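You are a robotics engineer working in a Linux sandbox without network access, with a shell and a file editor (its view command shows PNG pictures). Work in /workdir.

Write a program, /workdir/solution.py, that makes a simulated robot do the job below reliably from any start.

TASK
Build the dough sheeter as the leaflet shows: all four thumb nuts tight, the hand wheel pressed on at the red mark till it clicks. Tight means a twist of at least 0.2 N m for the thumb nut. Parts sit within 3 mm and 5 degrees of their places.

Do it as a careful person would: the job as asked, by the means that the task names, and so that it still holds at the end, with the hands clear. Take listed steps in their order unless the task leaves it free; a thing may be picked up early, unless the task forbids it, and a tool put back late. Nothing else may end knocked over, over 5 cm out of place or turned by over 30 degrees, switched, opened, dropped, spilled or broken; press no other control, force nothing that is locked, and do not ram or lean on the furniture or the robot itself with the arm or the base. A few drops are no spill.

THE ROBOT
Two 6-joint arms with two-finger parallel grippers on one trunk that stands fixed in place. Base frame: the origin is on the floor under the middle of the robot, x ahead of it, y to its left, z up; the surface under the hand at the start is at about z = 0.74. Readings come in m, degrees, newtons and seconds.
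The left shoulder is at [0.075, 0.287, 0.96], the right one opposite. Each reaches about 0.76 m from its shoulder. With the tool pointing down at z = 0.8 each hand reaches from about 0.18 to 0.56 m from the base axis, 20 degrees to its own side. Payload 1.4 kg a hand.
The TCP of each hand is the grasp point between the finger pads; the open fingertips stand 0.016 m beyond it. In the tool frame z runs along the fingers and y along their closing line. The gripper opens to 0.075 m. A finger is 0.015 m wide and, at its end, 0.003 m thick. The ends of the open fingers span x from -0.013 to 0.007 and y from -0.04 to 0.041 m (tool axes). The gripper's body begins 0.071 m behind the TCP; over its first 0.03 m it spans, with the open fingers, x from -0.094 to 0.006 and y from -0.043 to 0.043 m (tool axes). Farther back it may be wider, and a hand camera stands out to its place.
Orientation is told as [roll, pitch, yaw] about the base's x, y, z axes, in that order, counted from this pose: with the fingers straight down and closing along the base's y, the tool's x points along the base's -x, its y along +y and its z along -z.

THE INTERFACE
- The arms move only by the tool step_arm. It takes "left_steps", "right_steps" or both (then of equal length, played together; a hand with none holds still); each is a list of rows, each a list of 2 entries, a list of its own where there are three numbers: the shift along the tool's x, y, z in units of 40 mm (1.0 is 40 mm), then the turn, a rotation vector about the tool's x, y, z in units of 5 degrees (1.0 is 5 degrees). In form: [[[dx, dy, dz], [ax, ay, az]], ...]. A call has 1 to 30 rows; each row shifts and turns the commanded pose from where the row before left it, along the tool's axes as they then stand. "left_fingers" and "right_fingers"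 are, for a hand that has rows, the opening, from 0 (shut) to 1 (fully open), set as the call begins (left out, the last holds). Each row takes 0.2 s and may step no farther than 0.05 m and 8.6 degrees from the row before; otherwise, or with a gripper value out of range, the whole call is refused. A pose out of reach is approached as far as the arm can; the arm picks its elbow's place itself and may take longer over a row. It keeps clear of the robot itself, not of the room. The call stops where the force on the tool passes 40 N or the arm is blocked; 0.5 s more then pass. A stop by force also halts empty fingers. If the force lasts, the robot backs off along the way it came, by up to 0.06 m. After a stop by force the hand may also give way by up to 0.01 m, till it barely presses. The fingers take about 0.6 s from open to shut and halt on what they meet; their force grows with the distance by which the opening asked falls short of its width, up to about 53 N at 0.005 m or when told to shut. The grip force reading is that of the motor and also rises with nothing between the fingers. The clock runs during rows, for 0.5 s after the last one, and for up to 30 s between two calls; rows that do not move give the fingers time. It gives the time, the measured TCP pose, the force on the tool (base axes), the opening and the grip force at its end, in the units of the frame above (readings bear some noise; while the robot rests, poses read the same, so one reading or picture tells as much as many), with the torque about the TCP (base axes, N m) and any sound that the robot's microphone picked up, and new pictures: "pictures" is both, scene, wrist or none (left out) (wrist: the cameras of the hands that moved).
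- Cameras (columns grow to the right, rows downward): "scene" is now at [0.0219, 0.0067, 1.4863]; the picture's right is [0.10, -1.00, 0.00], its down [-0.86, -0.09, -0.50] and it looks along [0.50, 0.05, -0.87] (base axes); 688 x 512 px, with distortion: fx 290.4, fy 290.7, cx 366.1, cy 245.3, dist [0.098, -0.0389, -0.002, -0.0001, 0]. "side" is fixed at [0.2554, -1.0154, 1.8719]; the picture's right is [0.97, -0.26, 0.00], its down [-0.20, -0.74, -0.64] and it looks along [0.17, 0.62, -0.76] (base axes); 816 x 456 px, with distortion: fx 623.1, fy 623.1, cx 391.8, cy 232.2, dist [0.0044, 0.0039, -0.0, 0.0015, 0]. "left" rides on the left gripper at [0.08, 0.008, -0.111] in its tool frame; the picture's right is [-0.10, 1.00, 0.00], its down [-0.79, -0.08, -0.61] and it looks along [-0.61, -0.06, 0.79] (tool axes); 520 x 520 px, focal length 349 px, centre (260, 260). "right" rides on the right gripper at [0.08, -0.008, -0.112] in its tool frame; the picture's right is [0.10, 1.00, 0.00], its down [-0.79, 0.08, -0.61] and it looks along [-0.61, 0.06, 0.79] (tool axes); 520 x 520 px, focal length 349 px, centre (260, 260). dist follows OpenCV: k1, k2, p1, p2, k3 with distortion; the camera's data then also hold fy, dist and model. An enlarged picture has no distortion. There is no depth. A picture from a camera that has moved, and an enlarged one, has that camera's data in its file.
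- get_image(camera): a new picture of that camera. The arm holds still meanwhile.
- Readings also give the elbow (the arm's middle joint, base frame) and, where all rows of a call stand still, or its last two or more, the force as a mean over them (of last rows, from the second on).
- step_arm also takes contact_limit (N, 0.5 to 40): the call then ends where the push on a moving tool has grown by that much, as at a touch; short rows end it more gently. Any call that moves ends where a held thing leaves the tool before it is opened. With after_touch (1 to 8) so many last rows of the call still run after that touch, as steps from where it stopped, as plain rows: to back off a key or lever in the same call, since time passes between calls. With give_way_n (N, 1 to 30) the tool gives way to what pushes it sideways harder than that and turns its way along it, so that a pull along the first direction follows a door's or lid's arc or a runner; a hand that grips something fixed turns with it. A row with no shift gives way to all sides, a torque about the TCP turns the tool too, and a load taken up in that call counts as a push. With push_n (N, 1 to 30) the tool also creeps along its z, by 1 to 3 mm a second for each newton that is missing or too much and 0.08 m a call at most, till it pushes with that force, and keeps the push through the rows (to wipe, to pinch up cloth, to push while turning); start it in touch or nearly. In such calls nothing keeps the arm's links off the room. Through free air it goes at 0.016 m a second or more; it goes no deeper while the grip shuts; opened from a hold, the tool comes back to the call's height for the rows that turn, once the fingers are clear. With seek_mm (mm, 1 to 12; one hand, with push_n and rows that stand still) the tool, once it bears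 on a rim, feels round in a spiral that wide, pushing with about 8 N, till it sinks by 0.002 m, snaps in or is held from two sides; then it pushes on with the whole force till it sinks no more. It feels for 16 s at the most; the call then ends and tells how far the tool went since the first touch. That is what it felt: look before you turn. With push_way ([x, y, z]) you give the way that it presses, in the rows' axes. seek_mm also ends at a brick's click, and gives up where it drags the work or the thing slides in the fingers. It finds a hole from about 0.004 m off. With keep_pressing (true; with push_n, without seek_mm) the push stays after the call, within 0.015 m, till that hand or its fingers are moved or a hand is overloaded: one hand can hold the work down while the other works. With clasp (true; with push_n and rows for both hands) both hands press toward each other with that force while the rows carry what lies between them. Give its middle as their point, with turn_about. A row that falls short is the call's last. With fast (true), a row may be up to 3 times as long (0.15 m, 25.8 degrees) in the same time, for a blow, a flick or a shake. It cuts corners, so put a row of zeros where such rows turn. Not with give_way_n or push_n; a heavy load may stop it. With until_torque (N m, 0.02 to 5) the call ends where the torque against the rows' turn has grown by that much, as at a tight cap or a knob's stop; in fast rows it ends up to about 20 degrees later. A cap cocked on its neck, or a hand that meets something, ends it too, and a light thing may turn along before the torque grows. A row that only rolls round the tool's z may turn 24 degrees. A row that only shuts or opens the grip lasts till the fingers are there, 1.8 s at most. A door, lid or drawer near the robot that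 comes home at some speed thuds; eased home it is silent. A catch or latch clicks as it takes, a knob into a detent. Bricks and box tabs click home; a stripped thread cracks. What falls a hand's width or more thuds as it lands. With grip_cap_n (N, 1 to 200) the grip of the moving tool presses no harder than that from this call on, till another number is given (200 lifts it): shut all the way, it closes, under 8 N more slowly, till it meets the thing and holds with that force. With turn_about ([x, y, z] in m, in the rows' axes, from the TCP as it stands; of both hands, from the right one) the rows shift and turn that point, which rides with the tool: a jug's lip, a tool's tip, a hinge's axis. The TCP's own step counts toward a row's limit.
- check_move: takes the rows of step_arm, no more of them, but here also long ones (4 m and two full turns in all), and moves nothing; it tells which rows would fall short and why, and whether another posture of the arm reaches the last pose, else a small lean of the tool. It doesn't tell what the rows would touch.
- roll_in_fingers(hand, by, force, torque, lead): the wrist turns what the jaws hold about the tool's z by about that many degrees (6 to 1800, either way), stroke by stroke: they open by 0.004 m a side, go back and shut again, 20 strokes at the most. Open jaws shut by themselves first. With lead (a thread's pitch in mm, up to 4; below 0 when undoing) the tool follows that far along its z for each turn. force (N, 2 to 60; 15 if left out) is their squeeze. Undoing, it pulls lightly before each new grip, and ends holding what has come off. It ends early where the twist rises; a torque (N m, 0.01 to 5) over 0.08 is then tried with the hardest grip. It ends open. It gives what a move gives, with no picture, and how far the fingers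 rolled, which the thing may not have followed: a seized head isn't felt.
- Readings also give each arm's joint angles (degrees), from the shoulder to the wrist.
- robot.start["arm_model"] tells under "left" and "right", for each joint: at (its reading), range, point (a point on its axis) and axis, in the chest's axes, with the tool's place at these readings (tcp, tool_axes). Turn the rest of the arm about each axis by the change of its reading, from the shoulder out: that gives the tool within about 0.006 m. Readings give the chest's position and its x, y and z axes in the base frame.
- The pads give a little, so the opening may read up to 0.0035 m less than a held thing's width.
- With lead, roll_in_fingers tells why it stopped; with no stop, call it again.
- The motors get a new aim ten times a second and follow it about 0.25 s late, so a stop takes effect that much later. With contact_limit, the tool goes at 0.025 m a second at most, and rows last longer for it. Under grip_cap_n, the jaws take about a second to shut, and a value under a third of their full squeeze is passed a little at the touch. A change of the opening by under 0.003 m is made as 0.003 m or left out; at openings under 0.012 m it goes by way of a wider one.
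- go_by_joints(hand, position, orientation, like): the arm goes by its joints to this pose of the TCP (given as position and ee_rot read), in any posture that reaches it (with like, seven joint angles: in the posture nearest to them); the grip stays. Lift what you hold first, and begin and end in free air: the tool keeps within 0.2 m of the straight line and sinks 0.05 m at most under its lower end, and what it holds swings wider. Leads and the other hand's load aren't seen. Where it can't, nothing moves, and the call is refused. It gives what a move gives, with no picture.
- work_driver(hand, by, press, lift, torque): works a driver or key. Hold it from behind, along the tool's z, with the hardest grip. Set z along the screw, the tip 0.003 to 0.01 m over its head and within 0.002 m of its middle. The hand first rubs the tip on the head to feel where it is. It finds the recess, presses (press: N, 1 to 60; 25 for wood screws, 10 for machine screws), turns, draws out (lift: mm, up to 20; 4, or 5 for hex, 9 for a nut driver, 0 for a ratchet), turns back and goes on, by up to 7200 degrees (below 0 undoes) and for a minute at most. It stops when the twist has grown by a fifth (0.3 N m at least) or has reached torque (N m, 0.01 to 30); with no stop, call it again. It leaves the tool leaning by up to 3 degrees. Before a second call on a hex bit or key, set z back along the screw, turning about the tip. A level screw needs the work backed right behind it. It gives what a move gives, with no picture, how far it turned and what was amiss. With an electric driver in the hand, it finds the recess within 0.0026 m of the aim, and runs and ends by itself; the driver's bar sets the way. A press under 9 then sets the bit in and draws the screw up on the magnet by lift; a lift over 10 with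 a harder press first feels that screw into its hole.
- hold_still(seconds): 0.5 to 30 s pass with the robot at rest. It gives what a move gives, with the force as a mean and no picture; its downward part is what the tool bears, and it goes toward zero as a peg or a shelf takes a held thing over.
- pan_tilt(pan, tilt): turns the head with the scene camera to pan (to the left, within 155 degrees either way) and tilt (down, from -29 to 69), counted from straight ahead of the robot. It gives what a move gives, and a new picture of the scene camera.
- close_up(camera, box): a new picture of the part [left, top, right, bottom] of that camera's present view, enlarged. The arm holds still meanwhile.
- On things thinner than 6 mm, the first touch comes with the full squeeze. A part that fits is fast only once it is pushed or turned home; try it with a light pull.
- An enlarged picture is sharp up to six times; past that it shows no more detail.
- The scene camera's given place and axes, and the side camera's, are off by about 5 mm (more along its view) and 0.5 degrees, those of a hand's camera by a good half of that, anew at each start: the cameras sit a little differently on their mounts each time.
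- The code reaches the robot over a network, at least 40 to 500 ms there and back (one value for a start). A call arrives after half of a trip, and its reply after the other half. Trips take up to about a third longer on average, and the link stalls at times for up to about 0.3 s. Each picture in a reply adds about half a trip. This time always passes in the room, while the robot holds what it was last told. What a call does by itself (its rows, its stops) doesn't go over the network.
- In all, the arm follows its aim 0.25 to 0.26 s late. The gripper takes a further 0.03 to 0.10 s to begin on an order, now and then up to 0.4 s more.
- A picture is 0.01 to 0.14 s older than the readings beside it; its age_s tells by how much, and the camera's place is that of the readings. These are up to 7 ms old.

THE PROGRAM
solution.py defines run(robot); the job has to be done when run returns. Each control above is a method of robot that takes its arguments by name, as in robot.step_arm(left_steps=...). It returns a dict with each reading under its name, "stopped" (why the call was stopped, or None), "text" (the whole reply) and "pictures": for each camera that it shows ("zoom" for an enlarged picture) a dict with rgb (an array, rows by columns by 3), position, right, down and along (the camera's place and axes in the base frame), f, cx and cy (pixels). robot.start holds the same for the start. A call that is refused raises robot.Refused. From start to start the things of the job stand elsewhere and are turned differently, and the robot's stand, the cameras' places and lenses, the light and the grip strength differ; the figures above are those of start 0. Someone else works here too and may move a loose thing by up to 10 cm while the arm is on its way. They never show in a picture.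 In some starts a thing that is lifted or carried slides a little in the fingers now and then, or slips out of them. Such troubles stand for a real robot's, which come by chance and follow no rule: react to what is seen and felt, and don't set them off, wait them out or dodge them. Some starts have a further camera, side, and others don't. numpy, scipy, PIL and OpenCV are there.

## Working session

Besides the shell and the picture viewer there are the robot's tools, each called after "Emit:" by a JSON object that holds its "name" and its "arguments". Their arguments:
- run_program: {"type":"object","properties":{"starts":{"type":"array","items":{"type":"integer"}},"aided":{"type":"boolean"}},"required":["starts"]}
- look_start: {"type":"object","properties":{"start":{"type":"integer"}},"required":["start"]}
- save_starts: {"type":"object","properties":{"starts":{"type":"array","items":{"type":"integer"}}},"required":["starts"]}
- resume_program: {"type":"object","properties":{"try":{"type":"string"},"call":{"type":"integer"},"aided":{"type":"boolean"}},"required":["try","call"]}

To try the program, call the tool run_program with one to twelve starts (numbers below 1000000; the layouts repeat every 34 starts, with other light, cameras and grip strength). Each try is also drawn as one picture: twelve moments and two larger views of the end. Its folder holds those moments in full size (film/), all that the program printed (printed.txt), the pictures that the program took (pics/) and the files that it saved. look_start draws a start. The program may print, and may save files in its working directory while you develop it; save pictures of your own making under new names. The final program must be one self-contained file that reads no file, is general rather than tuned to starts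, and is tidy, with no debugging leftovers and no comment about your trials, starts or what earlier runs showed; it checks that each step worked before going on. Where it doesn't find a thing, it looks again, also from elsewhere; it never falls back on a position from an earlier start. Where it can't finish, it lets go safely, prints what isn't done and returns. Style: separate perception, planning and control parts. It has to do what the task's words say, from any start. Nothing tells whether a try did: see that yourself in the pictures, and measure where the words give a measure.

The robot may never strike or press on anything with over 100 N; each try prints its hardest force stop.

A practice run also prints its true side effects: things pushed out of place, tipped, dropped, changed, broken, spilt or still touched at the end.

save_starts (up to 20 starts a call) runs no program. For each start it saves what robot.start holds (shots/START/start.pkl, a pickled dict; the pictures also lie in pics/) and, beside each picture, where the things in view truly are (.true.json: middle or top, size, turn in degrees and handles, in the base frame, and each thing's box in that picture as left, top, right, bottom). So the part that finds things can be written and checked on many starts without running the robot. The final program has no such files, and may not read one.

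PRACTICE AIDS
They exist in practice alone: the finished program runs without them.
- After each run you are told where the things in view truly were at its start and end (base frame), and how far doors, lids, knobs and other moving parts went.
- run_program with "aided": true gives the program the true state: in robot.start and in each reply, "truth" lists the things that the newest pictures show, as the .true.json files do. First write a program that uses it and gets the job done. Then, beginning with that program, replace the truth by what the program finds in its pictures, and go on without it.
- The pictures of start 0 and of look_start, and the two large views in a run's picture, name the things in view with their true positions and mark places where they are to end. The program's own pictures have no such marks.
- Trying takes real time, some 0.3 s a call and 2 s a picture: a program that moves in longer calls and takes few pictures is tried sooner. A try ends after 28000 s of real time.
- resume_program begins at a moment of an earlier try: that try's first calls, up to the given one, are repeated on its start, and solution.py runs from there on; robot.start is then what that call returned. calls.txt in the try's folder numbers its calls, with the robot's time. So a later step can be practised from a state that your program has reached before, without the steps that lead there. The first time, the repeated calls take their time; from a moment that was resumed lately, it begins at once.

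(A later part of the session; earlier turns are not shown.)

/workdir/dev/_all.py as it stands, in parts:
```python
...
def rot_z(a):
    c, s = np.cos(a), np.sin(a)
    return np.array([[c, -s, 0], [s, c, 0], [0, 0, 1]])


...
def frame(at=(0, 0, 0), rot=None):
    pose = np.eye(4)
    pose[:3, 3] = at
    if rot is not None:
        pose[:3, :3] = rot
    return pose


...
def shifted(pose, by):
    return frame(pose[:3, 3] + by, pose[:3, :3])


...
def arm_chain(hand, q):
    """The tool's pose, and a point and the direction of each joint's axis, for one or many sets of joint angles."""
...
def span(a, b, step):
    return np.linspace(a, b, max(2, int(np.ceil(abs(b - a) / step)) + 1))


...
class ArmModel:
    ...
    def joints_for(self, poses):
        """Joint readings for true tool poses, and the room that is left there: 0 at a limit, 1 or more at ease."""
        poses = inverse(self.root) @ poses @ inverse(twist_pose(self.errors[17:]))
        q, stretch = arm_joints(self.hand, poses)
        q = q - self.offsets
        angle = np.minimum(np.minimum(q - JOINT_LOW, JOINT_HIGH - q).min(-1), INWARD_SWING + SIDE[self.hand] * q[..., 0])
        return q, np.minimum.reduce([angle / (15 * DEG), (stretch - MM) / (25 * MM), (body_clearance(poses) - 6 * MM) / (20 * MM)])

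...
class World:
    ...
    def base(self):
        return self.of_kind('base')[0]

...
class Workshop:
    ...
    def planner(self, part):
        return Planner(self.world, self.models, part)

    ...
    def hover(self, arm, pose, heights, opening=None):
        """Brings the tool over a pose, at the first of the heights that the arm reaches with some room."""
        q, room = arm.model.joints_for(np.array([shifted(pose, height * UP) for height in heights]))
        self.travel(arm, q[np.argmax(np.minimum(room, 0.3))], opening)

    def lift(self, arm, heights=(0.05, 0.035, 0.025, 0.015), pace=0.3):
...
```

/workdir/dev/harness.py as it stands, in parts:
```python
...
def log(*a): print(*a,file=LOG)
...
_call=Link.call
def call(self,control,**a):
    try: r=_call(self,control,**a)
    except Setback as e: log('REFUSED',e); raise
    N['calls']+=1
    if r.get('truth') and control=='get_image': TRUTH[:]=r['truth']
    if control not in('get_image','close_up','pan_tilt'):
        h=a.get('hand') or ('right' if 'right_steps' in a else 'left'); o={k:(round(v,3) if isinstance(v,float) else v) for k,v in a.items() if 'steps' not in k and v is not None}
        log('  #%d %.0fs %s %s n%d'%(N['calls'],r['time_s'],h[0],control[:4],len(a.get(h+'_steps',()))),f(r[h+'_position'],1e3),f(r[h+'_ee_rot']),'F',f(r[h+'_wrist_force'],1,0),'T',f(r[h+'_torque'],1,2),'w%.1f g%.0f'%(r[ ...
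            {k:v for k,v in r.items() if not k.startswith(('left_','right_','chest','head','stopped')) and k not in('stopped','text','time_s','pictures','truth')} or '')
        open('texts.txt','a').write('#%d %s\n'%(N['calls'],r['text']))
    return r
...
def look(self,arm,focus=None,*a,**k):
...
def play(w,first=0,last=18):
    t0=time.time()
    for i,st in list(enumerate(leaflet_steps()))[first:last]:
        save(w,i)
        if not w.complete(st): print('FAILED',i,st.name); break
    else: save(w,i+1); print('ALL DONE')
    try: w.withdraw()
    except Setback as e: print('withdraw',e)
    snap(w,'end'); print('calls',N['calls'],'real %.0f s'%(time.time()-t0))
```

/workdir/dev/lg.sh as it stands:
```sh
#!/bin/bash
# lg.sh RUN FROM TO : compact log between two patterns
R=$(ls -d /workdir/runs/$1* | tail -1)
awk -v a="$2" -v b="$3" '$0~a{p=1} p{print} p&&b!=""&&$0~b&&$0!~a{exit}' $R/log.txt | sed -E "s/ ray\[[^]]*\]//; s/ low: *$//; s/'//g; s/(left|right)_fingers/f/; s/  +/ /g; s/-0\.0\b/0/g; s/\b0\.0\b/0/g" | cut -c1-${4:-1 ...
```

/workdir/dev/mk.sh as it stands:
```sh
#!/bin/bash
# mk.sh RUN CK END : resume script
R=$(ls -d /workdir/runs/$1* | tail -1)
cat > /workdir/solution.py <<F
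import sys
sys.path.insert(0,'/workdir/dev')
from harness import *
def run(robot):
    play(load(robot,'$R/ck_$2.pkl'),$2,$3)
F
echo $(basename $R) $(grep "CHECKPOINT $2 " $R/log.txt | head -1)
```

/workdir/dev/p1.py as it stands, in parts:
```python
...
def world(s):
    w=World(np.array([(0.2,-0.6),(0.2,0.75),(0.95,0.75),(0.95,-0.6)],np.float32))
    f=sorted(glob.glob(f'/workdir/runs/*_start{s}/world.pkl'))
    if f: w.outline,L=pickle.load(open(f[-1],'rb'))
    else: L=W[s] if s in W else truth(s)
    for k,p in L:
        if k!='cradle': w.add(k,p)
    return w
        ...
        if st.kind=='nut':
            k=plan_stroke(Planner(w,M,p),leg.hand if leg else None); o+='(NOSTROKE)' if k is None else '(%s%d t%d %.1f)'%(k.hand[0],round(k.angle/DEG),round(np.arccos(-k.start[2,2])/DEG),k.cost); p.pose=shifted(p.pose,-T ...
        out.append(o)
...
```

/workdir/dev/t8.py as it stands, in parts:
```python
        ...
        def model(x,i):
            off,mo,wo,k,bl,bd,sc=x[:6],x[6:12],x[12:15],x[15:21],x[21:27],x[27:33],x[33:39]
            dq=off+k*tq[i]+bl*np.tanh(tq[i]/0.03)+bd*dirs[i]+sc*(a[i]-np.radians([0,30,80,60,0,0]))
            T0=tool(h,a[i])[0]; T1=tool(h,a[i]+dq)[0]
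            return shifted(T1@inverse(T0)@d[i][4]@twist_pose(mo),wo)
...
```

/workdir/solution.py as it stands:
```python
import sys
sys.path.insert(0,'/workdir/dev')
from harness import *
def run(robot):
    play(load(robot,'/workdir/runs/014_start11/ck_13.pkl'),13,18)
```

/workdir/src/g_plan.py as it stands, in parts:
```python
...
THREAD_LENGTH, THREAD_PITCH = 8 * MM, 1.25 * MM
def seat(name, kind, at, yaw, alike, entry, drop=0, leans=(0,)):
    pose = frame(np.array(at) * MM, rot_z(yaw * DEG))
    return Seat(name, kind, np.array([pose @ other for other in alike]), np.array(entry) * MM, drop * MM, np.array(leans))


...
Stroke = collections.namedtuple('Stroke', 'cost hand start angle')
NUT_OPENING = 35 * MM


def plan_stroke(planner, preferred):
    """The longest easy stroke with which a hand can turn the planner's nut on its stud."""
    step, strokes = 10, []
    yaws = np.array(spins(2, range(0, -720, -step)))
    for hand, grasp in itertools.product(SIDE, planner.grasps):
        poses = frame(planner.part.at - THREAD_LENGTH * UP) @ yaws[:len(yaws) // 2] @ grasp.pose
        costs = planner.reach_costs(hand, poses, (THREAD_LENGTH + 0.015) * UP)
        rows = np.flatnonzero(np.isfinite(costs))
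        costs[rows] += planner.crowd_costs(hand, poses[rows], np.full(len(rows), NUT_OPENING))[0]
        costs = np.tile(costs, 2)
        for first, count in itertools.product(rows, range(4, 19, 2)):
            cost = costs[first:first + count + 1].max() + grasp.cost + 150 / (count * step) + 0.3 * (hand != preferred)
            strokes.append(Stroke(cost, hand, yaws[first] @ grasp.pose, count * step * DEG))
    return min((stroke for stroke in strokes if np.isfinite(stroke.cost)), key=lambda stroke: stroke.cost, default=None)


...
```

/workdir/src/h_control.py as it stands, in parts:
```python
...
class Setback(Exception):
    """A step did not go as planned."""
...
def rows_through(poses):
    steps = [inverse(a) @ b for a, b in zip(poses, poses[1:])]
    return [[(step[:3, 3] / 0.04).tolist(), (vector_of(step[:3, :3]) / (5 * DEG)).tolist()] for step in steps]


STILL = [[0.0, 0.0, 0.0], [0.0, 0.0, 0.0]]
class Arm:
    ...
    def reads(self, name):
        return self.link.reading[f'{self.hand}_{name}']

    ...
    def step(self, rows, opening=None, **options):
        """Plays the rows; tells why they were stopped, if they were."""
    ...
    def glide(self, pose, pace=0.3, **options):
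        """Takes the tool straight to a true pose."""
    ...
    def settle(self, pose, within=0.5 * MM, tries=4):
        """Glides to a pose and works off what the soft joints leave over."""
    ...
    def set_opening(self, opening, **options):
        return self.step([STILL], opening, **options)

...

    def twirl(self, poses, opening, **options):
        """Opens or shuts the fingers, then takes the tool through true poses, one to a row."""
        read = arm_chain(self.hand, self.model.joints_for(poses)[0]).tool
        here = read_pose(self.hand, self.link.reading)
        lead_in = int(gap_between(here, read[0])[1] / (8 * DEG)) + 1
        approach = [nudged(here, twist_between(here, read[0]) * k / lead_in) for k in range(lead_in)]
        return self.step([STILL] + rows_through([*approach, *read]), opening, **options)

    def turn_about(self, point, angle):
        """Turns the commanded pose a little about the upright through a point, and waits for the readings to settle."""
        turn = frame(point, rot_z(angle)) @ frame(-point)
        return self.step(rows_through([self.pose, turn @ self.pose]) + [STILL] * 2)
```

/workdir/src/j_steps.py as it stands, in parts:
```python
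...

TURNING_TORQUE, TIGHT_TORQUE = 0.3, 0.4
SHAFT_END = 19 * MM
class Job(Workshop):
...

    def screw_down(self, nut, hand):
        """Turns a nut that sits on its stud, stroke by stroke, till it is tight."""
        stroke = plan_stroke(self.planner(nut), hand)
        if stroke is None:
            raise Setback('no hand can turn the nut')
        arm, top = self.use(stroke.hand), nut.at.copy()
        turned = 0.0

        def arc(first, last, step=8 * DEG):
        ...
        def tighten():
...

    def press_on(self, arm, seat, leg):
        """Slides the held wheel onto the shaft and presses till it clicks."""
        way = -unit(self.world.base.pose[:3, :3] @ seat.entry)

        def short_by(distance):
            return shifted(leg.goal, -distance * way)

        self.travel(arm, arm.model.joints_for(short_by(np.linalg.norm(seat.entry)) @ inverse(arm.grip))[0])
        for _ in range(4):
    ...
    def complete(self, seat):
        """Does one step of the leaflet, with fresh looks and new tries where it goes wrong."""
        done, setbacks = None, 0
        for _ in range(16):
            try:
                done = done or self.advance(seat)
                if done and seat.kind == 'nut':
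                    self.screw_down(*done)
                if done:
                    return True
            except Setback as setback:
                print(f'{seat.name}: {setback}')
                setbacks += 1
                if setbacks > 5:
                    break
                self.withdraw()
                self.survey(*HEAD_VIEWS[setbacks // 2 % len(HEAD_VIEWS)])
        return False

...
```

```bash
cd /workdir; dev/lg.sh 024 "CHECKPOINT 13" "" 170 | grep -v "glide\|WORLD" | awk 'NR<32 || (NR>48 && NR<135)' | head -130
```

```text
CHECKPOINT 13 call 408
COMPLETE thumb nut 1
TAKE left nut[234 350 740] cost0.2 drop0 final1 grasp[-0 0 20][0.00 0.00 -1.00]
 #409 655s l step n14 [230.7 336.1 829.7] [1.0 -1.0 -30.8] F [-1 0 0] T [-0.02 0.04 -0.05] w40.7 g0 {f: 0.536} {"left joints allow a turn about the tools z of": [80.0, -1
 look136 l ok1 tool[1.0 -0.1 0.3][-0.1 -0.2 0] focus0.89[0 -0.1 0][0 0 0] EST-TRUE[5.1 13.6 0]
 #411 658s l step n7 [228.5 337.5 775.8] [1.2 -0.2 -30.3] F [-0 0 0] T [0.00 -0.01 0.01] w40.7 g0 {"left joints allow a turn about the tools z of": [70.0, -130.0]}
 look137 l ok1 tool[0.3 0 0.1][0 -0.1 0] focus0.86[0.1 -0.2 0][0 0 0] EST-TRUE[5.2 13.3 0] low: bas0.47
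 #413 660s l step n5 [226.5 336.9 760.0] [1.2 -0.1 -30.2] F [-0 0 0] T [-0.01 0.00 0.02] w40.7 g0 {"left joints allow a turn about the tools z of": [70.0, -130.0]}
 #414 661s l step n1 [228.4 336.6 759.3] [1.3 -0.4 -30.3] F [1 -0 -0] T [0.01 0.01 -0.04] w40.7 g0 {"left joints allow a turn about the tools z of": [70.0, -130.0]}
 #415 662s l step n1 [229.2 336.8 759.0] [1.3 -0.4 -30.2] F [-0 1 0] T [0.00 -0.01 0.00] w25.0 g55 {f: 0} {"left joints allow a turn about the tools z of": [70.0, -130.0]
 #416 664s l step n7 [228.8 337.0 808.3] [1.3 -0.4 -30.2] F [-0 -0 -2] T [0.01 -0.04 0.04] w25.0 g55 {"left joints allow a turn about the tools z of": [70.0, -140.0]}
 look138 l ok1 tool[0.5 0.2 0.1][0 -0.1 0] grip0.93[0.5 -0.1 0.4][-0.1 0.4 0] EST-TRUE[5.7 14.3 -0.2]
LOWER_ONTO left thumb nut 1 cost0.2 drop0 final1 grasp[-0 0 20][0.00 0.00 -1.00]
 #418 669s l step n15 [434.1 270.5 896.6] [0.7 -1.4 -4.1] F [0 -0 0] T [0.01 0.01 0.00] w25.0 g55 {"left joints allow a turn about the tools z of": [120.0, -120.0]}
 look139 l ok1 tool[0 1.1 0.2][0 0 0.2] grip0.91[0.3 0.1 -0.3][-0.3 0.3 0] EST-TRUE[6.3 15.7 -0.2] low: boa0.50 blo0.42
 #420 670s l step n1 [434.3 270.2 888.8] [0.7 -1.7 -4.2] F [-0 -0 -0] T [0.02 0.00 0.04] w25.0 g55 {"left joints allow a turn about the tools z of": [120.0, -120.0]}
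 #421 671s l step n1 [436.9 269.6 890.7] [0.3 -2.0 -4.1] F [-1 0 -0] T [-0.03 0.01 -0.02] w25.0 g55 {"left joints allow a turn about the tools z of": [120.0, -120.0]}
 #422 672s l step n1 [433.9 270.2 889.0] [0.3 -1.6 -4.1] F [1 -0 -0] T [0.01 0.00 -0.03] w25.0 g55 {"left joints allow a turn about the tools z of": [120.0, -120.0]}
 #423 673s l step n1 [434.3 268.9 889.7] [0.8 -1.8 -4.5] F [0 0 -1] T [-0.01 0.00 -0.02] w25.0 g55 {"left joints allow a turn about the tools z of": [120.0, -120.0]}
 look140 l ok1 tool[-0.2 0.1 -0.3][0 0.1 0] grip0.89[0 0 0][0 0 0] EST-TRUE[5.4 15.2 -0.5] tilt1 low: boa0.42 blo0.39
 #425 674s l step n1 [435.9 269.5 890.4] [0.5 -2.0 -4.2] F [-3 1 -0] T [-0.01 -0.02 0.01] w25.0 g55 {"left joints allow a turn about the tools z of": [120.0, -120.0]}
 #426 675s l step n1 [436.1 269.5 890.5] [0.5 -2.0 -4.1] F [-1 -0 -0] T [0.01 -0.02 -0.01] w25.0 g55 {"left joints allow a turn about the tools z of": [120.0, -120.0]}
 #427 676s l step n1 [434.5 269.6 889.8] [0.5 -1.9 -4.1] F [1 -1 -1] T [0.05 0.01 -0.02] w25.0 g55 {"left joints allow a turn about the tools z of": [120.0, -120.0]}
 #428 677s l step n1 [434.5 270.2 889.9] [0.5 -1.9 -4.1] F [-1 -0 0] T [-0.01 0.00 0.00] w25.0 g55 {"left joints allow a turn about the tools z of": [120.0, -120.0]}
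 look141 l ok1 tool[0 -0.6 0][0 0 -0.1] grip0.90[0 0 0][0 0 0] EST-TRUE[5.6 16.7 -0.3] tilt1 low: bas0.40 boa0.41
 #430 678s l step n1 [435.3 269.8 890.5] [0.5 -2.0 -4.1] F [-1 -0 -0] T [-0.02 -0.01 -0.02] w25.0 g55 {"left joints allow a turn about the tools z of": [120.0, -120.0]}
 #431 680s l step n1 [435.3 269.8 890.5] [0.5 -2.0 -4.1] F [-0 0 -1] T [-0.03 0.03 0.01] w25.0 g55 {"left joints allow a turn about the tools z of": [120.0, -120.0]}
 #432 680s l step n1 [436.0 270.3 890.5] [0.5 -2.1 -4.0] F [-2 -1 0] T [-0.01 0.03 0.00] w25.0 g55 {"left joints allow a turn about the tools z of": [120.0, -120.0]}
 #433 681s l step n1 [435.3 270.8 890.2] [0.4 -1.8 -4.4] F [-0 -1 -0] T [-0.02 0.00 0.03] w25.0 g55 {"left joints allow a turn about the tools z of": [120.0, -120.0]}
 look142 l ok1 tool[0.1 -0.3 0.1][0 0 0] grip0.89[0 0 0][0 0 0] EST-TRUE[5.5 16.0 0.1] tilt1
 #435 684s l step n5 [435.4 271.0 879.2] [0.7 -1.8 -4.5] F [0 -0 -0] T [-0.02 0.00 0.03] w25.0 g55 {contact_limit: 15} {"left joints allow a turn about the tools z of": [
 #452 711s l step n3 [434.4 271.6 879.1] [-1.1 -0.9 96.6] F [-3 -0 -0] T [-0.10 -0.26 0.06] w25.6 g56 {"left joints allow a turn about the tools z of": [220.0, -20.0]}
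 #453 712s l step n3 [434.2 271.5 879.3] [-1.3 -1.0 92.9] F [1 -1 1] T [-0.05 0.32 0.04] w25.6 g55 {"left joints allow a turn about the tools z of": [220.0, -20.0]}
 #454 714s l step n3 [434.0 271.1 879.3] [-1.2 -1.1 88.7] F [-0 0 0] T [-0.03 0.08 0.00] w25.6 g55 {"left joints allow a turn about the tools z of": [210.0, -30.0]}
 #455 715s l step n3 [433.9 271.1 879.3] [-1.1 -1.0 84.7] F [1 0 -1] T [0.04 0.17 0.02] w25.6 g55 {"left joints allow a turn about the tools z of": [210.0, -30.0]}
 #456 716s l step n3 [434.0 271.2 879.1] [-0.8 -1.0 80.4] F [-2 0 0] T [0.00 -0.19 0.01] w25.6 g55 {"left joints allow a turn about the tools z of": [200.0, -30.0]}
 #457 718s l step n3 [433.9 271.0 879.1] [-0.9 -1.1 76.5] F [-1 -1 0] T [0.01 0.00 0.04] w25.6 g55 {"left joints allow a turn about the tools z of": [200.0, -40.0]}
 #458 719s l step n3 [433.6 270.7 879.2] [-1.0 -1.2 72.9] F [-0 -0 -2] T [0.08 0.29 0.06] w25.6 g55 {"left joints allow a turn about the tools z of": [200.0, -40.0]}
 #459 720s l step n3 [433.7 270.5 878.8] [-0.5 -1.0 68.3] F [-3 0 -1] T [-0.05 -0.27 0.05] w25.6 g55 {"left joints allow a turn about the tools z of": [190.0, -50.0]}
 #460 722s l step n3 [433.6 270.4 878.8] [-0.5 -1.0 64.5] F [-1 -0 0] T [-0.08 -0.20 0.02] w25.6 g55 {"left joints allow a turn about the tools z of": [190.0, -50.0]}
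 #461 723s l step n3 [433.5 270.7 878.8] [-0.6 -1.1 60.6] F [-1 -1 1] T [0.07 0.13 0.03] w25.6 g55 {"left joints allow a turn about the tools z of": [180.0, -50.0]}
 #462 724s l step n3 [433.5 270.3 878.8] [-0.6 -1.2 56.6] F [-3 0 1] T [0.02 0.00 0.04] w25.6 g55 {"left joints allow a turn about the tools z of": [180.0, -60.0]}
 #463 726s l step n3 [433.5 270.4 878.8] [-0.2 -0.9 52.2] F [-3 -0 -0] T [-0.14 -0.24 0.03] w25.6 g55 {"left joints allow a turn about the tools z of": [180.0, -60.0]}
 #464 727s l step n1 [433.5 270.5 878.8] [-0.2 -1.0 52.3] F [-0 -0 -1] T [-0.01 -0.03 -0.01] w35.6 g0 {f: 0.467} {"left joints allow a turn about the tools z of": [180.0,
 #465 734s l step n30 [434.1 270.2 879.9] [1.2 0.2 -80.5] F [0 -0 1] T [-0.04 0.00 0.04] w25.6 g55 {until_torque: 0.3, f: 0} {"left joints allow a turn about the tools z 
 #466 740s l step n24 [431.9 270.4 879.2] [-0.9 -0.4 99.2] F [2 1 1] T [0.00 0.02 0.00] w35.5 g0 {f: 0.467} {"left joints allow a turn about the tools z of": [220.0, -20.
 #467 746s l step n25 [434.0 271.4 879.3] [1.1 0.9 -79.7] F [-0 -1 0] T [0.06 -0.17 0.01] w25.6 g55 {until_torque: 0.3, f: 0} {"left joints allow a turn about the tools z
 #468 752s l step n25 [432.7 269.3 877.4] [-0.8 -0.4 98.7] F [1 0 -1] T [0.00 0.04 -0.06] w35.6 g0 {f: 0.467} {"left joints allow a turn about the tools z of": [220.0, -2
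 #469 758s l step n25 [433.5 272.2 878.3] [1.3 0.7 -79.9] F [-1 2 -3] T [-0.03 -0.20 0.03] w25.6 g55 {until_torque: 0.3, f: 0} {"left joints allow a turn about the tools 
 #470 764s l step n25 [433.5 268.8 877.3] [-1.3 -0.1 99.2] F [1 -0 -0] T [-0.01 0.05 -0.03] w35.6 g0 {f: 0.467} {"left joints allow a turn about the tools z of": [220.0, 
 #471 771s l step n25 [433.7 272.3 877.7] [0.9 0.9 -79.8] F [0 1 -1] T [-0.01 -0.43 0.07] w25.7 g55 {until_torque: 0.3, f: 0} {"left joints allow a turn about the tools z
 #472 777s l step n25 [433.4 268.2 877.3] [-0.8 -0.2 98.9] F [1 -0 0] T [0.00 0.02 -0.03] w35.6 g0 {f: 0.467} {"left joints allow a turn about the tools z of": [220.0, -2
 #473 783s l step n25 [433.5 272.6 877.4] [1.5 0.7 -80.3] F [2 1 -0] T [-0.05 0.16 0.04] w25.7 g55 {until_torque: 0.3, f: 0} {"left joints allow a turn about the tools z 
 #474 788s l step n25 [433.1 269.2 875.9] [-0.8 -0.2 99.2] F [2 0 1] T [-0.01 0.02 0.01] w34.7 g0 {f: 0.467} {"left joints allow a turn about the tools z of": [220.0, -10
 #475 794s l step n25 [433.6 272.3 876.8] [1.5 0.9 -79.9] F [3 1 1] T [-0.05 0.38 0.02] w25.7 g55 {until_torque: 0.3, f: 0} {"left joints allow a turn about the tools z o
 #476 800s l step n25 [433.5 268.7 875.4] [-0.4 -0.2 99.3] F [-0 -0 -1] T [-0.03 -0.01 -0.03] w35.6 g0 {f: 0.467} {"left joints allow a turn about the tools z of": [220.0
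 #477 807s l step n25 [431.6 272.0 875.0] [1.3 -0.2 -40.4] F [-0 1 0] T [-0.16 0.28 -0.03] w25.7 g56 {until_torque: 0.3, f: 0} stopped in row 22 (left hand): the torque g
 #478 812s l step n20 [433.1 271.1 875.0] [-0.9 -0.8 99.9] F [1 0 0] T [0.00 -0.01 -0.03] w35.6 g0 {f: 0.467} {"left joints allow a turn about the tools z of": [220.0, -1
 #479 813s l step n1 [434.3 271.0 875.2] [-1.3 -0.7 99.9] F [-2 -0 0] T [-0.01 -0.09 0.04] w25.7 g55 {f: 0} {"left joints allow a turn about the tools z of": [220.0, -10.
 #480 815s l step n3 [434.1 271.5 875.2] [-1.2 -0.8 96.4] F [-2 1 -1] T [0.02 -0.09 0.02] w25.7 g55 {"left joints allow a turn about the tools z of": [220.0, -20.0]}
 #481 816s l step n3 [434.2 270.9 875.2] [-1.4 -0.9 92.8] F [1 -0 -1] T [-0.06 0.24 0.00] w25.7 g55 {"left joints allow a turn about the tools z of": [220.0, -20.0]}
 #482 817s l step n3 [434.1 271.3 875.2] [-1.3 -1.0 88.6] F [-0 -0 1] T [-0.03 0.02 0.04] w25.7 g55 {"left joints allow a turn about the tools z of": [210.0, -30.0]}
 #483 819s l step n3 [434.1 270.8 875.1] [-1.1 -1.0 84.5] F [-1 -1 0] T [0.04 0.10 0.02] w25.7 g55 {"left joints allow a turn about the tools z of": [210.0, -30.0]}
 #484 820s l step n3 [434.2 270.8 874.9] [-1.0 -1.0 80.5] F [0 0 1] T [0.04 -0.01 0.01] w25.7 g55 {"left joints allow a turn about the tools z of": [200.0, -30.0]}
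 #485 821s l step n3 [434.0 270.6 874.9] [-0.8 -0.9 76.3] F [-2 -0 1] T [-0.01 -0.28 0.01] w25.7 g55 {"left joints allow a turn about the tools z of": [200.0, -40.0]}
 #486 823s l step n3 [433.9 270.4 874.9] [-1.1 -1.0 73.2] F [1 -0 0] T [0.03 0.32 0.01] w25.7 g55 {"left joints allow a turn about the tools z of": [200.0, -40.0]}
 #487 824s l step n3 [433.9 270.4 875.0] [-0.8 -0.9 68.2] F [-2 -0 0] T [-0.04 -0.18 -0.01] w25.7 g55 {"left joints allow a turn about the tools z of": [190.0, -50.0]}
 #488 825s l step n3 [433.6 269.8 875.0] [-1.0 -1.0 64.8] F [-0 -0 -0] T [0.06 0.44 -0.02] w25.7 g55 {"left joints allow a turn about the tools z of": [190.0, -50.0]}
 #489 827s l step n3 [433.7 269.7 874.8] [-0.7 -0.9 60.5] F [-2 0 0] T [-0.06 -0.27 0.05] w25.7 g55 {"left joints allow a turn about the tools z of": [180.0, -50.0]}
 #490 828s l step n3 [433.6 269.7 874.9] [-0.5 -0.8 56.3] F [-1 1 0] T [-0.03 -0.21 -0.02] w25.7 g55 {"left joints allow a turn about the tools z of": [180.0, -60.0]}
 #491 829s l step n3 [433.5 269.5 874.9] [-0.5 -1.3 52.5] F [-2 1 0] T [-0.11 0.09 -0.02] w25.7 g55 {"left joints allow a turn about the tools z of": [180.0, -60.0]}
 #492 830s l step n1 [433.4 269.8 875.9] [-0.3 -1.2 52.3] F [-1 -1 -0] T [0.01 -0.01 -0.02] w35.6 g0 {f: 0.467} {"left joints allow a turn about the tools z of": [180.0, 
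 #493 837s l step n30 [433.8 270.3 875.6] [1.5 0.2 -80.8] F [4 0 4] T [-0.09 0.50 -0.02] w25.6 g55 {until_torque: 0.3, f: 0} {"left joints allow a turn about the tools z 
 #494 843s l step n24 [432.1 270.5 872.9] [-0.2 -0.6 99.4] F [0 -0 -2] T [0.03 -0.01 0.01] w35.6 g0 {f: 0.467} {"left joints allow a turn about the tools z of": [220.0, -
 #495 844s l step n25 [434.6 271.0 873.0] [-1.0 -0.6 100.0] F [0 -0 0] T [0.01 0.00 -0.05] w25.6 g54 {until_torque: 0.3, f: 0} stopped in row 3 (left hand): the torque gr
 #496 846s l step n3 [433.7 270.8 875.0] [-1.2 -0.6 99.6] F [1 0 0] T [0.00 0.01 -0.03] w35.6 g0 {f: 0.467} {"left joints allow a turn about the tools z of": [220.0, -20.
 #497 847s l step n1 [432.2 271.6 874.9] [-0.7 -1.0 99.6] F [-0 0 0] T [0.01 -0.04 0.03] w35.6 g0 {"left joints allow a turn about the tools z of": [220.0, -20.0]}
 #498 848s l step n1 [432.7 271.3 873.6] [-1.1 -0.9 99.6] F [0 -0 -1] T [0.05 -0.02 0.02] w35.6 g0 {"left joints allow a turn about the tools z of": [220.0, -20.0]}
 #499 849s l step n1 [434.1 272.5 873.6] [-1.4 -0.7 99.7] F [2 -0 0] T [0.04 0.05 0.00] w25.6 g55 {f: 0} {"left joints allow a turn about the tools z of": [220.0, -20.0]}
 #500 851s l step n3 [434.1 272.3 873.6] [-1.1 -0.9 95.7] F [-3 -0 -1] T [0.03 -0.25 -0.01] w25.6 g55 {"left joints allow a turn about the tools z of": [220.0, -20.0]}
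 #501 852s l step n3 [433.9 271.8 873.7] [-1.0 -1.0 91.9] F [1 1 0] T [0.02 0.03 0.00] w25.6 g55 {"left joints allow a turn about the tools z of": [220.0, -20.0]}
 #502 853s l step n3 [434.2 271.1 873.4] [-1.1 -1.1 88.7] F [1 0 -0] T [-0.03 0.33 -0.01] w25.6 g54 {"left joints allow a turn about the tools z of": [210.0, -30.0]}
 #503 855s l step n3 [434.2 271.6 873.3] [-1.1 -1.1 84.4] F [2 -0 0] T [0.06 0.28 0.01] w25.6 g55 {"left joints allow a turn about the tools z of": [210.0, -30.0]}
 #504 856s l step n3 [434.1 271.1 873.2] [-1.0 -1.0 80.2] F [0 0 0] T [0.04 0.16 -0.01] w25.6 g55 {"left joints allow a turn about the tools z of": [200.0, -30.0]}
 #505 857s l step n3 [434.2 271.2 873.3] [-0.8 -1.0 75.9] F [-2 -0 0] T [-0.03 -0.24 0.03] w25.6 g55 {"left joints allow a turn about the tools z of": [200.0, -40.0]}
 #506 859s l step n3 [434.1 271.0 873.1] [-1.0 -1.1 72.4] F [1 -0 0] T [0.05 0.35 -0.01] w25.6 g55 {"left joints allow a turn about the tools z of": [200.0, -40.0]}
 #507 860s l step n3 [434.0 270.8 873.2] [-0.9 -1.0 68.2] F [-0 0 0] T [0.03 0.16 -0.02] w25.6 g55 {"left joints allow a turn about the tools z of": [190.0, -50.0]}
 #508 861s l step n3 [433.9 270.7 873.2] [-0.8 -1.0 64.2] F [1 0 -0] T [0.10 0.32 0.01] w25.6 g56 {"left joints allow a turn about the tools z of": [190.0, -50.0]}
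 #509 863s l step n3 [434.0 270.7 873.1] [-0.6 -1.0 60.0] F [-2 0 -1] T [-0.06 -0.14 0.04] w25.6 g55 {"left joints allow a turn about the tools z of": [180.0, -50.0]}
 #510 864s l step n3 [434.0 270.6 873.2] [-0.5 -0.9 55.9] F [1 1 0] T [-0.05 0.00 -0.05] w25.6 g55 {"left joints allow a turn about the tools z of": [180.0, -60.0]}
 #511 865s l step n3 [433.9 270.7 873.0] [-0.4 -1.0 51.9] F [-1 1 0] T [-0.07 -0.23 0.00] w25.6 g55 {"left joints allow a turn about the tools z of": [180.0, -60.0]}
 #512 866s l step n1 [433.9 270.7 873.1] [-0.5 -1.1 51.7] F [1 0 1] T [0.00 0.01 0.00] w35.6 g0 {f: 0.467} {"left joints allow a turn about the tools z of": [180.0, -60.0
 #513 873s l step n30 [433.7 270.6 874.5] [1.2 0.3 -80.6] F [4 -1 -0] T [0.07 0.08 0.00] w25.4 g55 {until_torque: 0.3, f: 0} {"left joints allow a turn about the tools z 
 #514 879s l step n24 [431.4 270.0 874.5] [-0.6 -0.8 99.2] F [-2 0 0] T [-0.02 -0.02 0.02] w35.5 g0 {f: 0.467} {"left joints allow a turn about the tools z of": [220.0, -
 #515 885s l step n25 [433.9 271.6 875.1] [1.2 0.4 -79.6] F [3 -1 2] T [0.10 0.16 0.01] w25.4 g55 {until_torque: 0.3, f: 0} {"left joints allow a turn about the tools z o
 #516 891s l step n25 [432.8 269.7 873.1] [-0.9 -0.6 98.9] F [1 0 0] T [-0.05 0.00 0.01] w35.5 g0 {f: 0.467} {"left joints allow a turn about the tools z of": [220.0, -20
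 #517 896s l step n25 [433.7 271.2 872.8] [1.2 0.5 -80.0] F [-4 0 0] T [0.09 -0.42 -0.01] w25.4 g55 {until_torque: 0.3, f: 0} {"left joints allow a turn about the tools z
 #518 902s l step n25 [433.3 269.8 874.4] [-0.9 -0.5 98.9] F [2 0 -0] T [-0.03 0.02 -0.03] w35.3 g0 {f: 0.467} {"left joints allow a turn about the tools z of": [220.0, -
 #519 908s l step n25 [433.9 271.4 873.7] [1.3 0.8 -79.7] F [2 1 3] T [-0.18 0.16 0.04] w25.4 g55 {until_torque: 0.3, f: 0} {"left joints allow a turn about the tools z o
 #520 914s l step n25 [432.4 269.3 871.4] [-1.0 -0.2 99.1] F [0 1 -0] T [-0.01 -0.02 -0.02] w35.3 g0 {f: 0.467} {"left joints allow a turn about the tools z of": [220.0, 
 #521 920s l step n25 [434.2 269.1 872.8] [1.6 -0.5 -76.3] F [1 -1 2] T [-0.01 -0.15 0.52] w25.2 g54 {until_torque: 0.3, f: 0} {"left joints allow a turn about the tools 
 #522 926s l step n24 [433.1 272.7 871.6] [-0.3 -1.4 95.5] F [-1 -0 -0] T [0.01 -0.01 -0.02] w35.3 g0 {f: 0.467} {"left joints allow a turn about the tools z of": [220.0,
 #523 928s l step n25 [434.3 272.0 871.6] [-1.3 -1.1 96.7] F [-1 -1 0] T [0.02 0.07 0.09] w25.7 g55 {until_torque: 0.3, f: 0} stopped in row 4 (left hand): the torque gre
 #524 929s l step n3 [433.0 272.0 871.0] [-0.9 -0.7 99.6] F [0 -0 0] T [0.02 0.00 0.00] w35.6 g0 {f: 0.467} {"left joints allow a turn about the tools z of": [220.0, -20.
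 #525 930s l step n1 [433.0 270.8 871.5] [-0.9 -0.8 99.5] F [-0 -0 -1] T [0.03 -0.04 0.02] w35.6 g0 {"left joints allow a turn about the tools z of": [220.0, -10.0]}
 #526 931s l step n1 [434.0 271.2 871.9] [-1.2 -0.8 99.6] F [-0 0 0] T [-0.06 -0.16 0.11] w25.6 g55 {f: 0} {"left joints allow a turn about the tools z of": [220.0, -10.0
 #527 932s l step n3 [434.1 271.6 871.7] [-0.8 -0.8 98.5] F [-1 -1 -0] T [0.04 -0.19 0.43] w25.6 g55 {"left joints allow a turn about the tools z of": [220.0, -20.0]}
 #528 934s l step n3 [434.1 271.3 871.9] [-0.5 -0.8 95.2] F [-1 -1 0] T [0.04 0.13 0.48] w25.7 g54 {"left joints allow a turn about the tools z of": [220.0, -20.0]}
 #529 935s l step n1 [432.6 270.8 871.9] [-0.8 -0.9 92.0] F [-1 -0 -1] T [0.01 -0.03 0.05] w35.6 g0 {f: 0.467} {"left joints allow a turn about the tools z of": [220.0, -
 #530 937s l step n7 [433.9 271.1 921.6] [-0.8 -0.9 91.7] F [0 -0 -0] T [0.00 -0.01 0.02] w35.6 g0 {"left joints allow a turn about the tools z of": [220.0, -20.0]}
 look148 l ok1 tool[0.1 1.1 -0.1][0.2 0 0.1] EST-TRUE[5.3 14.9 0]
CHECKPOINT 14 call 531
COMPLETE thumb nut 2
TAKE left nut[271 214 740] cost0.4 drop0 final1 grasp[-0 0 20][0.00 0.00 -1.00]
 #532 944s l step n30 [259.9 200.8 844.3] [1.0 -0.3 -86.7] F [1 -1 0] T [0.02 -0.01 -0.01] w40.7 g0 {f: 0.536} {"left joints allow a turn about the tools z of": [60.0, -1
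 #533 946s l step n2 [262.3 195.5 830.5] [0.9 -0.2 -90.5] F [-1 1 -0] T [0.06 0.03 -0.03] w40.7 g0 {f: 0.536} {"left joints allow a turn about the tools z of": [60.0, -19
 look149 l ok1 tool[-0.1 -0.3 0.1][-0.1 0 0.2] focus0.95[-0.7 -0.2 0][0 0 0] EST-TRUE[5.2 13.3 0]
```

```bash
cd /workdir; sed -i "s/'head','stopped'))/'head','stopped','left joints','right joints'))/" dev/harness.py; sed -i 's/| cut -c1/| sed -E "s\/ \\\\{.(left|right) joints allow.*\/\/" | cut -c1/' dev/lg.sh; cat dev/lg.sh; dev/lg.sh 024 "CHECKPOINT 14" "" 170 | grep -v "glide\|WORLD" | awk 'NR>11' | grep -v " n3 " | head -70 | cut -c1-150 | awk 'NR<22 || NR>40'
```

```text
#!/bin/bash
# lg.sh RUN FROM TO : compact log between two patterns
R=$(ls -d /workdir/runs/$1* | tail -1)
awk -v a="$2" -v b="$3" '$0~a{p=1} p{print} p&&b!=""&&$0~b&&$0!~a{exit}' $R/log.txt | sed -E "s/ ray\[[^]]*\]//; s/ low: *$//; s/'//g; s/(left|right)_fingers/f/; s/  +/ /g; s/-0\.0\b/0/g; s/\b0\.0\b/0/g" | sed -E "s/ \\{.(left|right) joints allow.*//" | cut -c1-${4:-190}
 #540 955s l step n7 [263.7 196.4 808.5] [1.0 -0.2 -90.5] F [-0 1 -1] T [0.01 0.01 0.01] w25.0 g55
 look151 l ok1 tool[-0.3 -0.9 -0.1][-0.2 0.1 -0.3] grip0.84[1.9 -0.1 0.3][0.3 0.1 0] EST-TRUE[6.1 14.8 -1.7]
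LOWER_ONTO left thumb nut 2 cost0.4 drop0 final1 grasp[-0 0 20][0.00 0.00 -1.00]
 #542 961s l step n24 [362.8 64.3 898.4] [-0.1 -1.4 -4.4] F [-1 -0 -0] T [0.03 0.00 0.01] w25.0 g55
 look152 l ok1 tool[0.4 0.2 0.4][0 -0.1 -0.1] grip0.86[0.5 0 -0.3][-0.4 0.6 0] EST-TRUE[8.0 14.8 0.1]
 #544 962s l step n1 [363.6 63.6 890.9] [-0.1 -1.4 -4.1] F [0 -1 -1] T [-0.01 0.03 0.01] w25.0 g55
 #545 963s l step n1 [362.7 63.1 888.7] [0 -1.7 -3.8] F [1 -1 -1] T [0.02 -0.02 0.02] w25.0 g55
 #546 964s l step n1 [363.1 63.6 890.4] [-0.3 -2.2 -3.8] F [1 -0 -0] T [0.00 0.03 0.02] w25.0 g55
 #547 965s l step n1 [363.1 63.5 890.6] [-0.3 -2.1 -4.2] F [-1 0 -1] T [-0.01 0.00 -0.01] w25.0 g55
 look153 l ok1 tool[0.4 0.6 0][0.1 0 0.1] grip0.91[0.1 0 -0.1][0 0 0] EST-TRUE[7.8 14.7 0.3] tilt1 low: dri0.45
 #549 967s l step n5 [362.6 62.5 879.8] [0 -1.6 -4.3] F [0 0 -1] T [-0.01 0.03 -0.02] w25.0 g55 {contact_limit: 15}
 look154 l ok1 tool[0.2 0.3 0.3][0 0 0.1] grip0.85[0.1 0 -0.2][0 0 0] EST-TRUE[7.4 14.1 1.0] low: dri0.48
 #551 969s l step n1 [362.6 62.5 879.4] [-0.1 -1.6 -4.3] F [1 0 0] T [-0.02 -0.01 -0.03] w33.1 g0 {f: 0.447}
 #552 971s l step n7 [362.3 63.2 928.3] [0 -1.5 -4.3] F [0 -0 -1] T [-0.04 0.01 -0.01] w33.1 g0
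 look155 l ok1 tool[0.3 0 -0.6][0.1 0 0.1] EST-TRUE[7.4 14.1 0] low: dri0.39
SCREW_DOWN nut[369 81 860] 
 #554 976s l step n19 [360.0 61.4 905.4] [1.1 0 -110.2] F [-0 1 0] T [0.02 0.01 0.03] w36.2 g0 {f: 0.467}
 look156 l ok1 tool[0.1 0.5 0.1][0 0 0.2] EST-TRUE[7.4 14.1 0]
 #556 984s l step n30 [358.9 61.4 904.7] [-1.2 -0.4 67.0] F [-1 -0 1] T [-0.02 -0.01 -0.05] w36.2 g0 {f: 0.467}
 #557 984s l step n1 [360.6 61.9 905.2] [-1.2 -0.3 68.9] F [-0 -0 1] T [-0.01 -0.01 0.01] w36.2 g0 {f: 0.467}
 look157 l ok1 tool[-0.1 -0.5 0][0 0 0] EST-TRUE[7.4 14.1 0] low: dri0.44
 #591 1090s l step n25 [361.3 64.9 877.9] [1.1 1.0 -109.7] F [0 0 -0] T [-0.01 -0.12 0.08] w25.2 g55 {until_torque: 0.3, f: 0}
 #592 1095s l step n25 [359.5 59.5 875.1] [-1.2 0.7 68.6] F [1 -1 1] T [0.01 0.02 -0.02] w35.3 g0 {f: 0.467}
 #593 1102s l step n25 [361.3 64.9 875.7] [1.1 1.3 -109.9] F [2 -0 -0] T [0.08 0.14 0.03] w25.4 g55 {until_torque: 0.3, f: 0}
 #594 1108s l step n25 [359.5 59.2 875.3] [-1.0 0.8 68.9] F [2 -1 -1] T [-0.01 -0.02 -0.02] w35.3 g0 {f: 0.467}
 #595 1115s l step n25 [361.6 65.5 876.7] [1.1 0.9 -109.9] F [2 -0 1] T [-0.12 -0.10 0.03] w25.4 g55 {until_torque: 0.3, f: 0}
 #596 1121s l step n25 [360.4 58.4 873.9] [-1.3 0.5 69.1] F [2 -1 0] T [0.02 0.00 -0.03] w35.3 g0 {f: 0.467}
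 #597 1127s l step n25 [361.3 65.3 873.9] [1.2 0.9 -110.1] F [1 2 0] T [-0.02 -0.04 0.06] w25.4 g55 {until_torque: 0.3, f: 0}
 #598 1133s l step n25 [360.2 59.5 874.6] [-1.1 0.7 69.0] F [2 -1 -0] T [0.01 0.01 0.01] w35.5 g0 {f: 0.467}
 #599 1141s l step n25 [361.3 65.0 874.5] [1.2 1.0 -109.9] F [1 1 -0] T [-0.13 -0.17 0.06] w25.4 g55 {until_torque: 0.3, f: 0}
 #600 1147s l step n25 [359.5 59.7 872.7] [-1.2 0.5 69.2] F [-1 1 -1] T [0.00 -0.01 0.01] w35.5 g0 {f: 0.467}
 #601 1154s l step n25 [361.2 65.2 873.5] [1.0 1.1 -109.8] F [0 1 -1] T [-0.20 -0.48 0.02] w25.9 g55 {until_torque: 0.3, f: 0}
 #602 1159s l step n25 [359.5 58.5 873.4] [-1.6 0.7 68.6] F [1 -1 0] T [0.00 0.03 -0.04] w34.9 g0 {f: 0.467}
 #603 1165s l step n25 [362.3 71.8 874.5] [1.2 2.4 -106.5] F [4 2 0] T [-0.03 0.05 0.65] w24.8 g55 {until_torque: 0.3, f: 0}
 #604 1171s l step n24 [391.4 51.4 873.5] [-8.3 -1.9 64.8] F [8 1 2] T [0.06 -0.07 -0.07] w34.6 g0 {f: 0.467}
 #605 1178s l step n26 [328.4 62.4 873.6] [-6.2 -3.4 -109.2] F [2 0 -0] T [-0.04 0.01 0.01] w0.0 g37 {until_torque: 0.3, f: 0}
SETBACK in screw_down the fingers miss the nut
WITHDRAW
 #606 1180s l step n7 [329.0 61.6 923.1] [-6.1 -3.5 -109.3] F [0 -0 -1] T [0.01 -0.03 0.03] w0.0 g38
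 #607 1187s l step n30 [113.7 507.5 1000.9] [-0.4 -0.4 68.4] F [0 2 -0] T [-0.02 0.06 -0.01] w0.0 g37
 #608 1188s l step n4 [70.5 500.2 1003.9] [0.1 -1.0 86.8] F [0 1 1] T [0.00 0.01 -0.03] w0.0 g38
SURVEY 
SCREW_DOWN nut[369 81 852] 
SETBACK in screw_down no hand can turn the nut
WITHDRAW
SURVEY 
SCREW_DOWN nut[369 81 852] 
SETBACK in screw_down no hand can turn the nut
WITHDRAW
SURVEY 
SCREW_DOWN nut[369 81 852] 
```

```bash
cd /workdir/runs/024*; ls -l --time-style=full-iso ov ck_* | awk '{print $7,$9}' | cut -c1-8,19- | sort | tr '\n' ' '; ls -l --time-style=full-iso pics | awk '{print $7,$9}' | cut -c1-8,19- | sort | grep png | sed -n '1p;20,32p;$p' | tr '\n' ' '; nproc; uptime
```

```text
      09:25:54 ck_13.pkl 09:25:58 136.jpg 09:26:01 137.jpg 09:26:09 138.jpg 09:26:15 139.jpg 09:26:21 140.jpg 09:26:28 141.jpg 09:26:34 142.jpg 09:26:38 143.jpg 09:26:45 144.jpg 09:26:48 145.jpg 09:26:55 146.jpg 09:26:58 147.jpg 09:36:30 148.jpg 09:36:30 ck_14.pkl 09:36:38 149.jpg 09:36:41 150.jpg 09:36:47 151.jpg 09:36:54 152.jpg 09:37:00 153.jpg 09:37:04 154.jpg 09:37:08 155.jpg 09:37:12 156.jpg 09:37:19 157.jpg 09:37:22 158.jpg 00:00:00 454_left.png 00:00:00 603_left.png 00:00:00 606_left.png 00:00:00 608_left.png 00:00:00 611_left.png 00:00:00 613_left.png 00:00:00 666_scene.png 00:00:00 667_zoom.png 00:00:00 668_zoom.png 00:00:00 669_zoom.png 00:00:00 670_zoom.png 00:00:00 671_zoom.png 00:00:00 672_zoom.png 00:00:00 673_zoom.png 00:00:00 712_zoom.png 2
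 09:45:48 up  3:18,  0 users,  load average: 0.05, 0.04, 0.09
```

```bash
cd /workdir/runs; for r in 012 014 017 018 019; do ls -l --time-style=full-iso $r*/ck_* $r*/solution.py $r*/log.txt | awk '{print $7,$9}' | cut -c1-8,19- | sort | sed 's/0[0-9]*_start[0-9]*\///' | tr '\n' ' '; echo; done; grep -o "^  #[0-9]* [0-9]*s" 018*/log.txt | sed -n '1p;$p'
```

```text
07:49:10 solution.py 07:49:40 ck_0.pkl 07:50:45 ck_1.pkl 07:51:24 ck_2.pkl 07:52:05 ck_3.pkl 07:52:54 ck_4.pkl 07:53:30 ck_5.pkl 07:54:19 ck_6.pkl 07:55:43 ck_7.pkl 07:56:08 log.txt 
08:09:39 solution.py 08:15:23 ck_7.pkl 08:17:00 ck_8.pkl 08:18:00 ck_9.pkl 08:19:02 ck_10.pkl 08:20:36 ck_11.pkl 08:21:24 ck_12.pkl 08:23:13 ck_13.pkl 08:23:13 log.txt 
08:36:28 solution.py 08:36:53 ck_n0.pkl 08:37:13 ck_n1.pkl 08:37:48 ck_n2.pkl 08:39:50 ck_n3.pkl 08:39:50 log.txt 
08:41:10 solution.py 08:50:35 ck_t.pkl 08:51:17 log.txt 
08:52:22 solution.py 08:58:23 ck_w0.pkl 08:59:00 ck_w1.pkl 08:59:00 log.txt 
  #463 736s
  #508 886s
```

```bash
cd /workdir; python - <<'E'
p='src/h_control.py'; s=open(p).read()
a=s.index("    def twirl("); b=s.index("    def turn_about(")
s=s[:a]+'''    def twirl(self, poses, opening):
        """Opens or shuts the fingers, then shifts the commanded pose briskly as from one of the true poses to the next."""
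        read = arm_chain(self.hand, self.model.joints_for(poses)[0]).tool
        return self.step([STILL] + rows_through(read), opening, fast=True)

'''+s[b:]
open(p,'w').write(s)
p='src/g_plan.py'; s=open(p).read()
s=s.replace("def plan_stroke(planner, preferred):","def plan_stroke(planner, top, preferred):").replace("the planner's nut on its stud.","the planner's nut down its stud, from the point top.")
s=s.replace("frame(planner.part.at - THREAD_LENGTH * UP) @ yaws[:len(yaws) // 2] @ grasp.pose","frame(top - THREAD_LENGTH * UP) @ yaws @ grasp.pose").replace("range(0, -720, -step)","range(0, -360, -step)").replace("NUT_OPENING = 35 * MM","NUT_OPENING, NUT_PINCH = 36 * MM, 24.4 * MM")
s=s.replace("range(4, 19, 2)","range(4, 21, 2)")
open(p,'w').write(s)
p='src/j_steps.py'; s=open(p).read()
a=s.index("    def screw_down("); b=s.index("    def press_on(")
s=s[:a]+'''    def tighten(self, arm, nut, angle):
        """With the hardest grip, turns a nut on by small steps, by that angle at most; tells if it got tight."""
        arm.set_opening(0)
        torques = [0.0]
        while len(torques) * TIGHTENING_STEP < angle and np.mean(torques[-2:]) < TIGHT_TORQUE:
            if len(torques) > 3 and max(torques) < SEATED_TORQUE:
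                break
            arm.turn_about(nut.at, -TIGHTENING_STEP)
            torques.append(arm.reads('torque')[2])
        arm.set_opening(NUT_OPENING)
        return np.convolve(torques, (0.5, 0.5)).max() > 0.75 * TIGHT_TORQUE

    def screw_down(self, nut, seat, hand):
        """Runs a nut that sits on its stud down with a light grip, stroke by stroke, and tightens it."""
        top = (self.world.base.pose @ seat.poses[0])[:3, 3]
        stroke = plan_stroke(self.planner(nut), top, hand)
        if stroke is None:
            raise Setback('no hand can turn the nut')
        arm = self.use(stroke.hand)

        def arc(first, last, sink=0.0):
            angles = span(first, last, 20 * DEG)
            return np.array([frame(nut.at - sink * k / (len(angles) - 1) * UP, rot_z(-a)) @ stroke.start for k, a in enumerate(angles)])

        for pose in arc(stroke.angle, 0)[[0, -1]]:
            self.hover(arm, pose, (0.025, 0.015), NUT_OPENING)
            self.look(arm)
        arm.glide(arc(0, 0)[0], 0.2)
        self.look(arm)
        arm.settle(arc(0, 0)[0], 0.7 * MM, 2)
        descent, run = THREAD_PITCH * stroke.angle / (2 * np.pi), top[2] - nut.at[2]
        while run < 1.6 * THREAD_LENGTH:
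            sink = np.clip(THREAD_LENGTH - run, 0, descent)
            stopped = arm.twirl(arc(0, stroke.angle, sink), NUT_PINCH)
            if stopped or arm.reads('grasp_force') < 5:
                raise Setback(stopped or 'the fingers miss the nut')
            nut.pose, run = shifted(nut.pose, -sink * UP), run + descent
            seated = arm.reads('torque')[2] > SEATED_TORQUE or run > 1.1 * THREAD_LENGTH
            arm.twirl(arc(stroke.angle, 0), NUT_OPENING)
            if seated and run > 0.7 * THREAD_LENGTH:
                arm.settle(arc(0, 0)[0], 0.7 * MM, 2)
                if self.tighten(arm, nut, min(stroke.angle, 50 * DEG)):
                    nut.pose = frame(top - THREAD_LENGTH * UP, nut.pose[:3, :3])
                    self.lift(arm)
                    return self.look(arm)
                arm.settle(arc(0, 0)[0], 0.7 * MM, 3)
        raise Setback('the nut does not get tight')

'''+s[b:]
s=s.replace("TURNING_TORQUE, TIGHT_TORQUE = 0.3, 0.4","SEATED_TORQUE, TIGHT_TORQUE, TIGHTENING_STEP = 0.13, 0.4, 5 * DEG")
s=s.replace("self.screw_down(*done)","self.screw_down(done[0], seat, done[1])")
open(p,'w').write(s)
p='dev/harness.py'; s=open(p).read()
s=s.replace("""    try: r=_call(self,control,**a)
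""","""    t0=time.time()
    try: r=_call(self,control,**a)
""").replace("""log('  #%d %.0fs %s %s n%d'%(N['calls'],r['time_s'],h[0],control[:4],len(a.get(h+'_steps',())))""","""log('  #%d %.0fs(%.0f) %s n%d'%(N['calls'],r['time_s'],time.time()-t0,h[0],len(a.get(h+'_steps',())))""")
s=s.replace("o={k:(round(v,3) if isinstance(v,float) else v) for k,v in a.items() if 'steps' not in k and v is not None}","o=' '.join('%s=%s'%('f' if 'fingers' in k else k,round(v*75,1) if 'fingers' in k else v) for k,v in a.items() if 'steps' not in k and v is not None and k!='push_way')")
open(p,'w').write(s)
E
sed -i 's/plan_stroke(Planner(w,M,p),leg/plan_stroke(Planner(w,M,p),p.at,leg/' dev/p1.py; dev/mk.sh 014 13 15
```

```text
014_start11 CHECKPOINT 13 call 408
```

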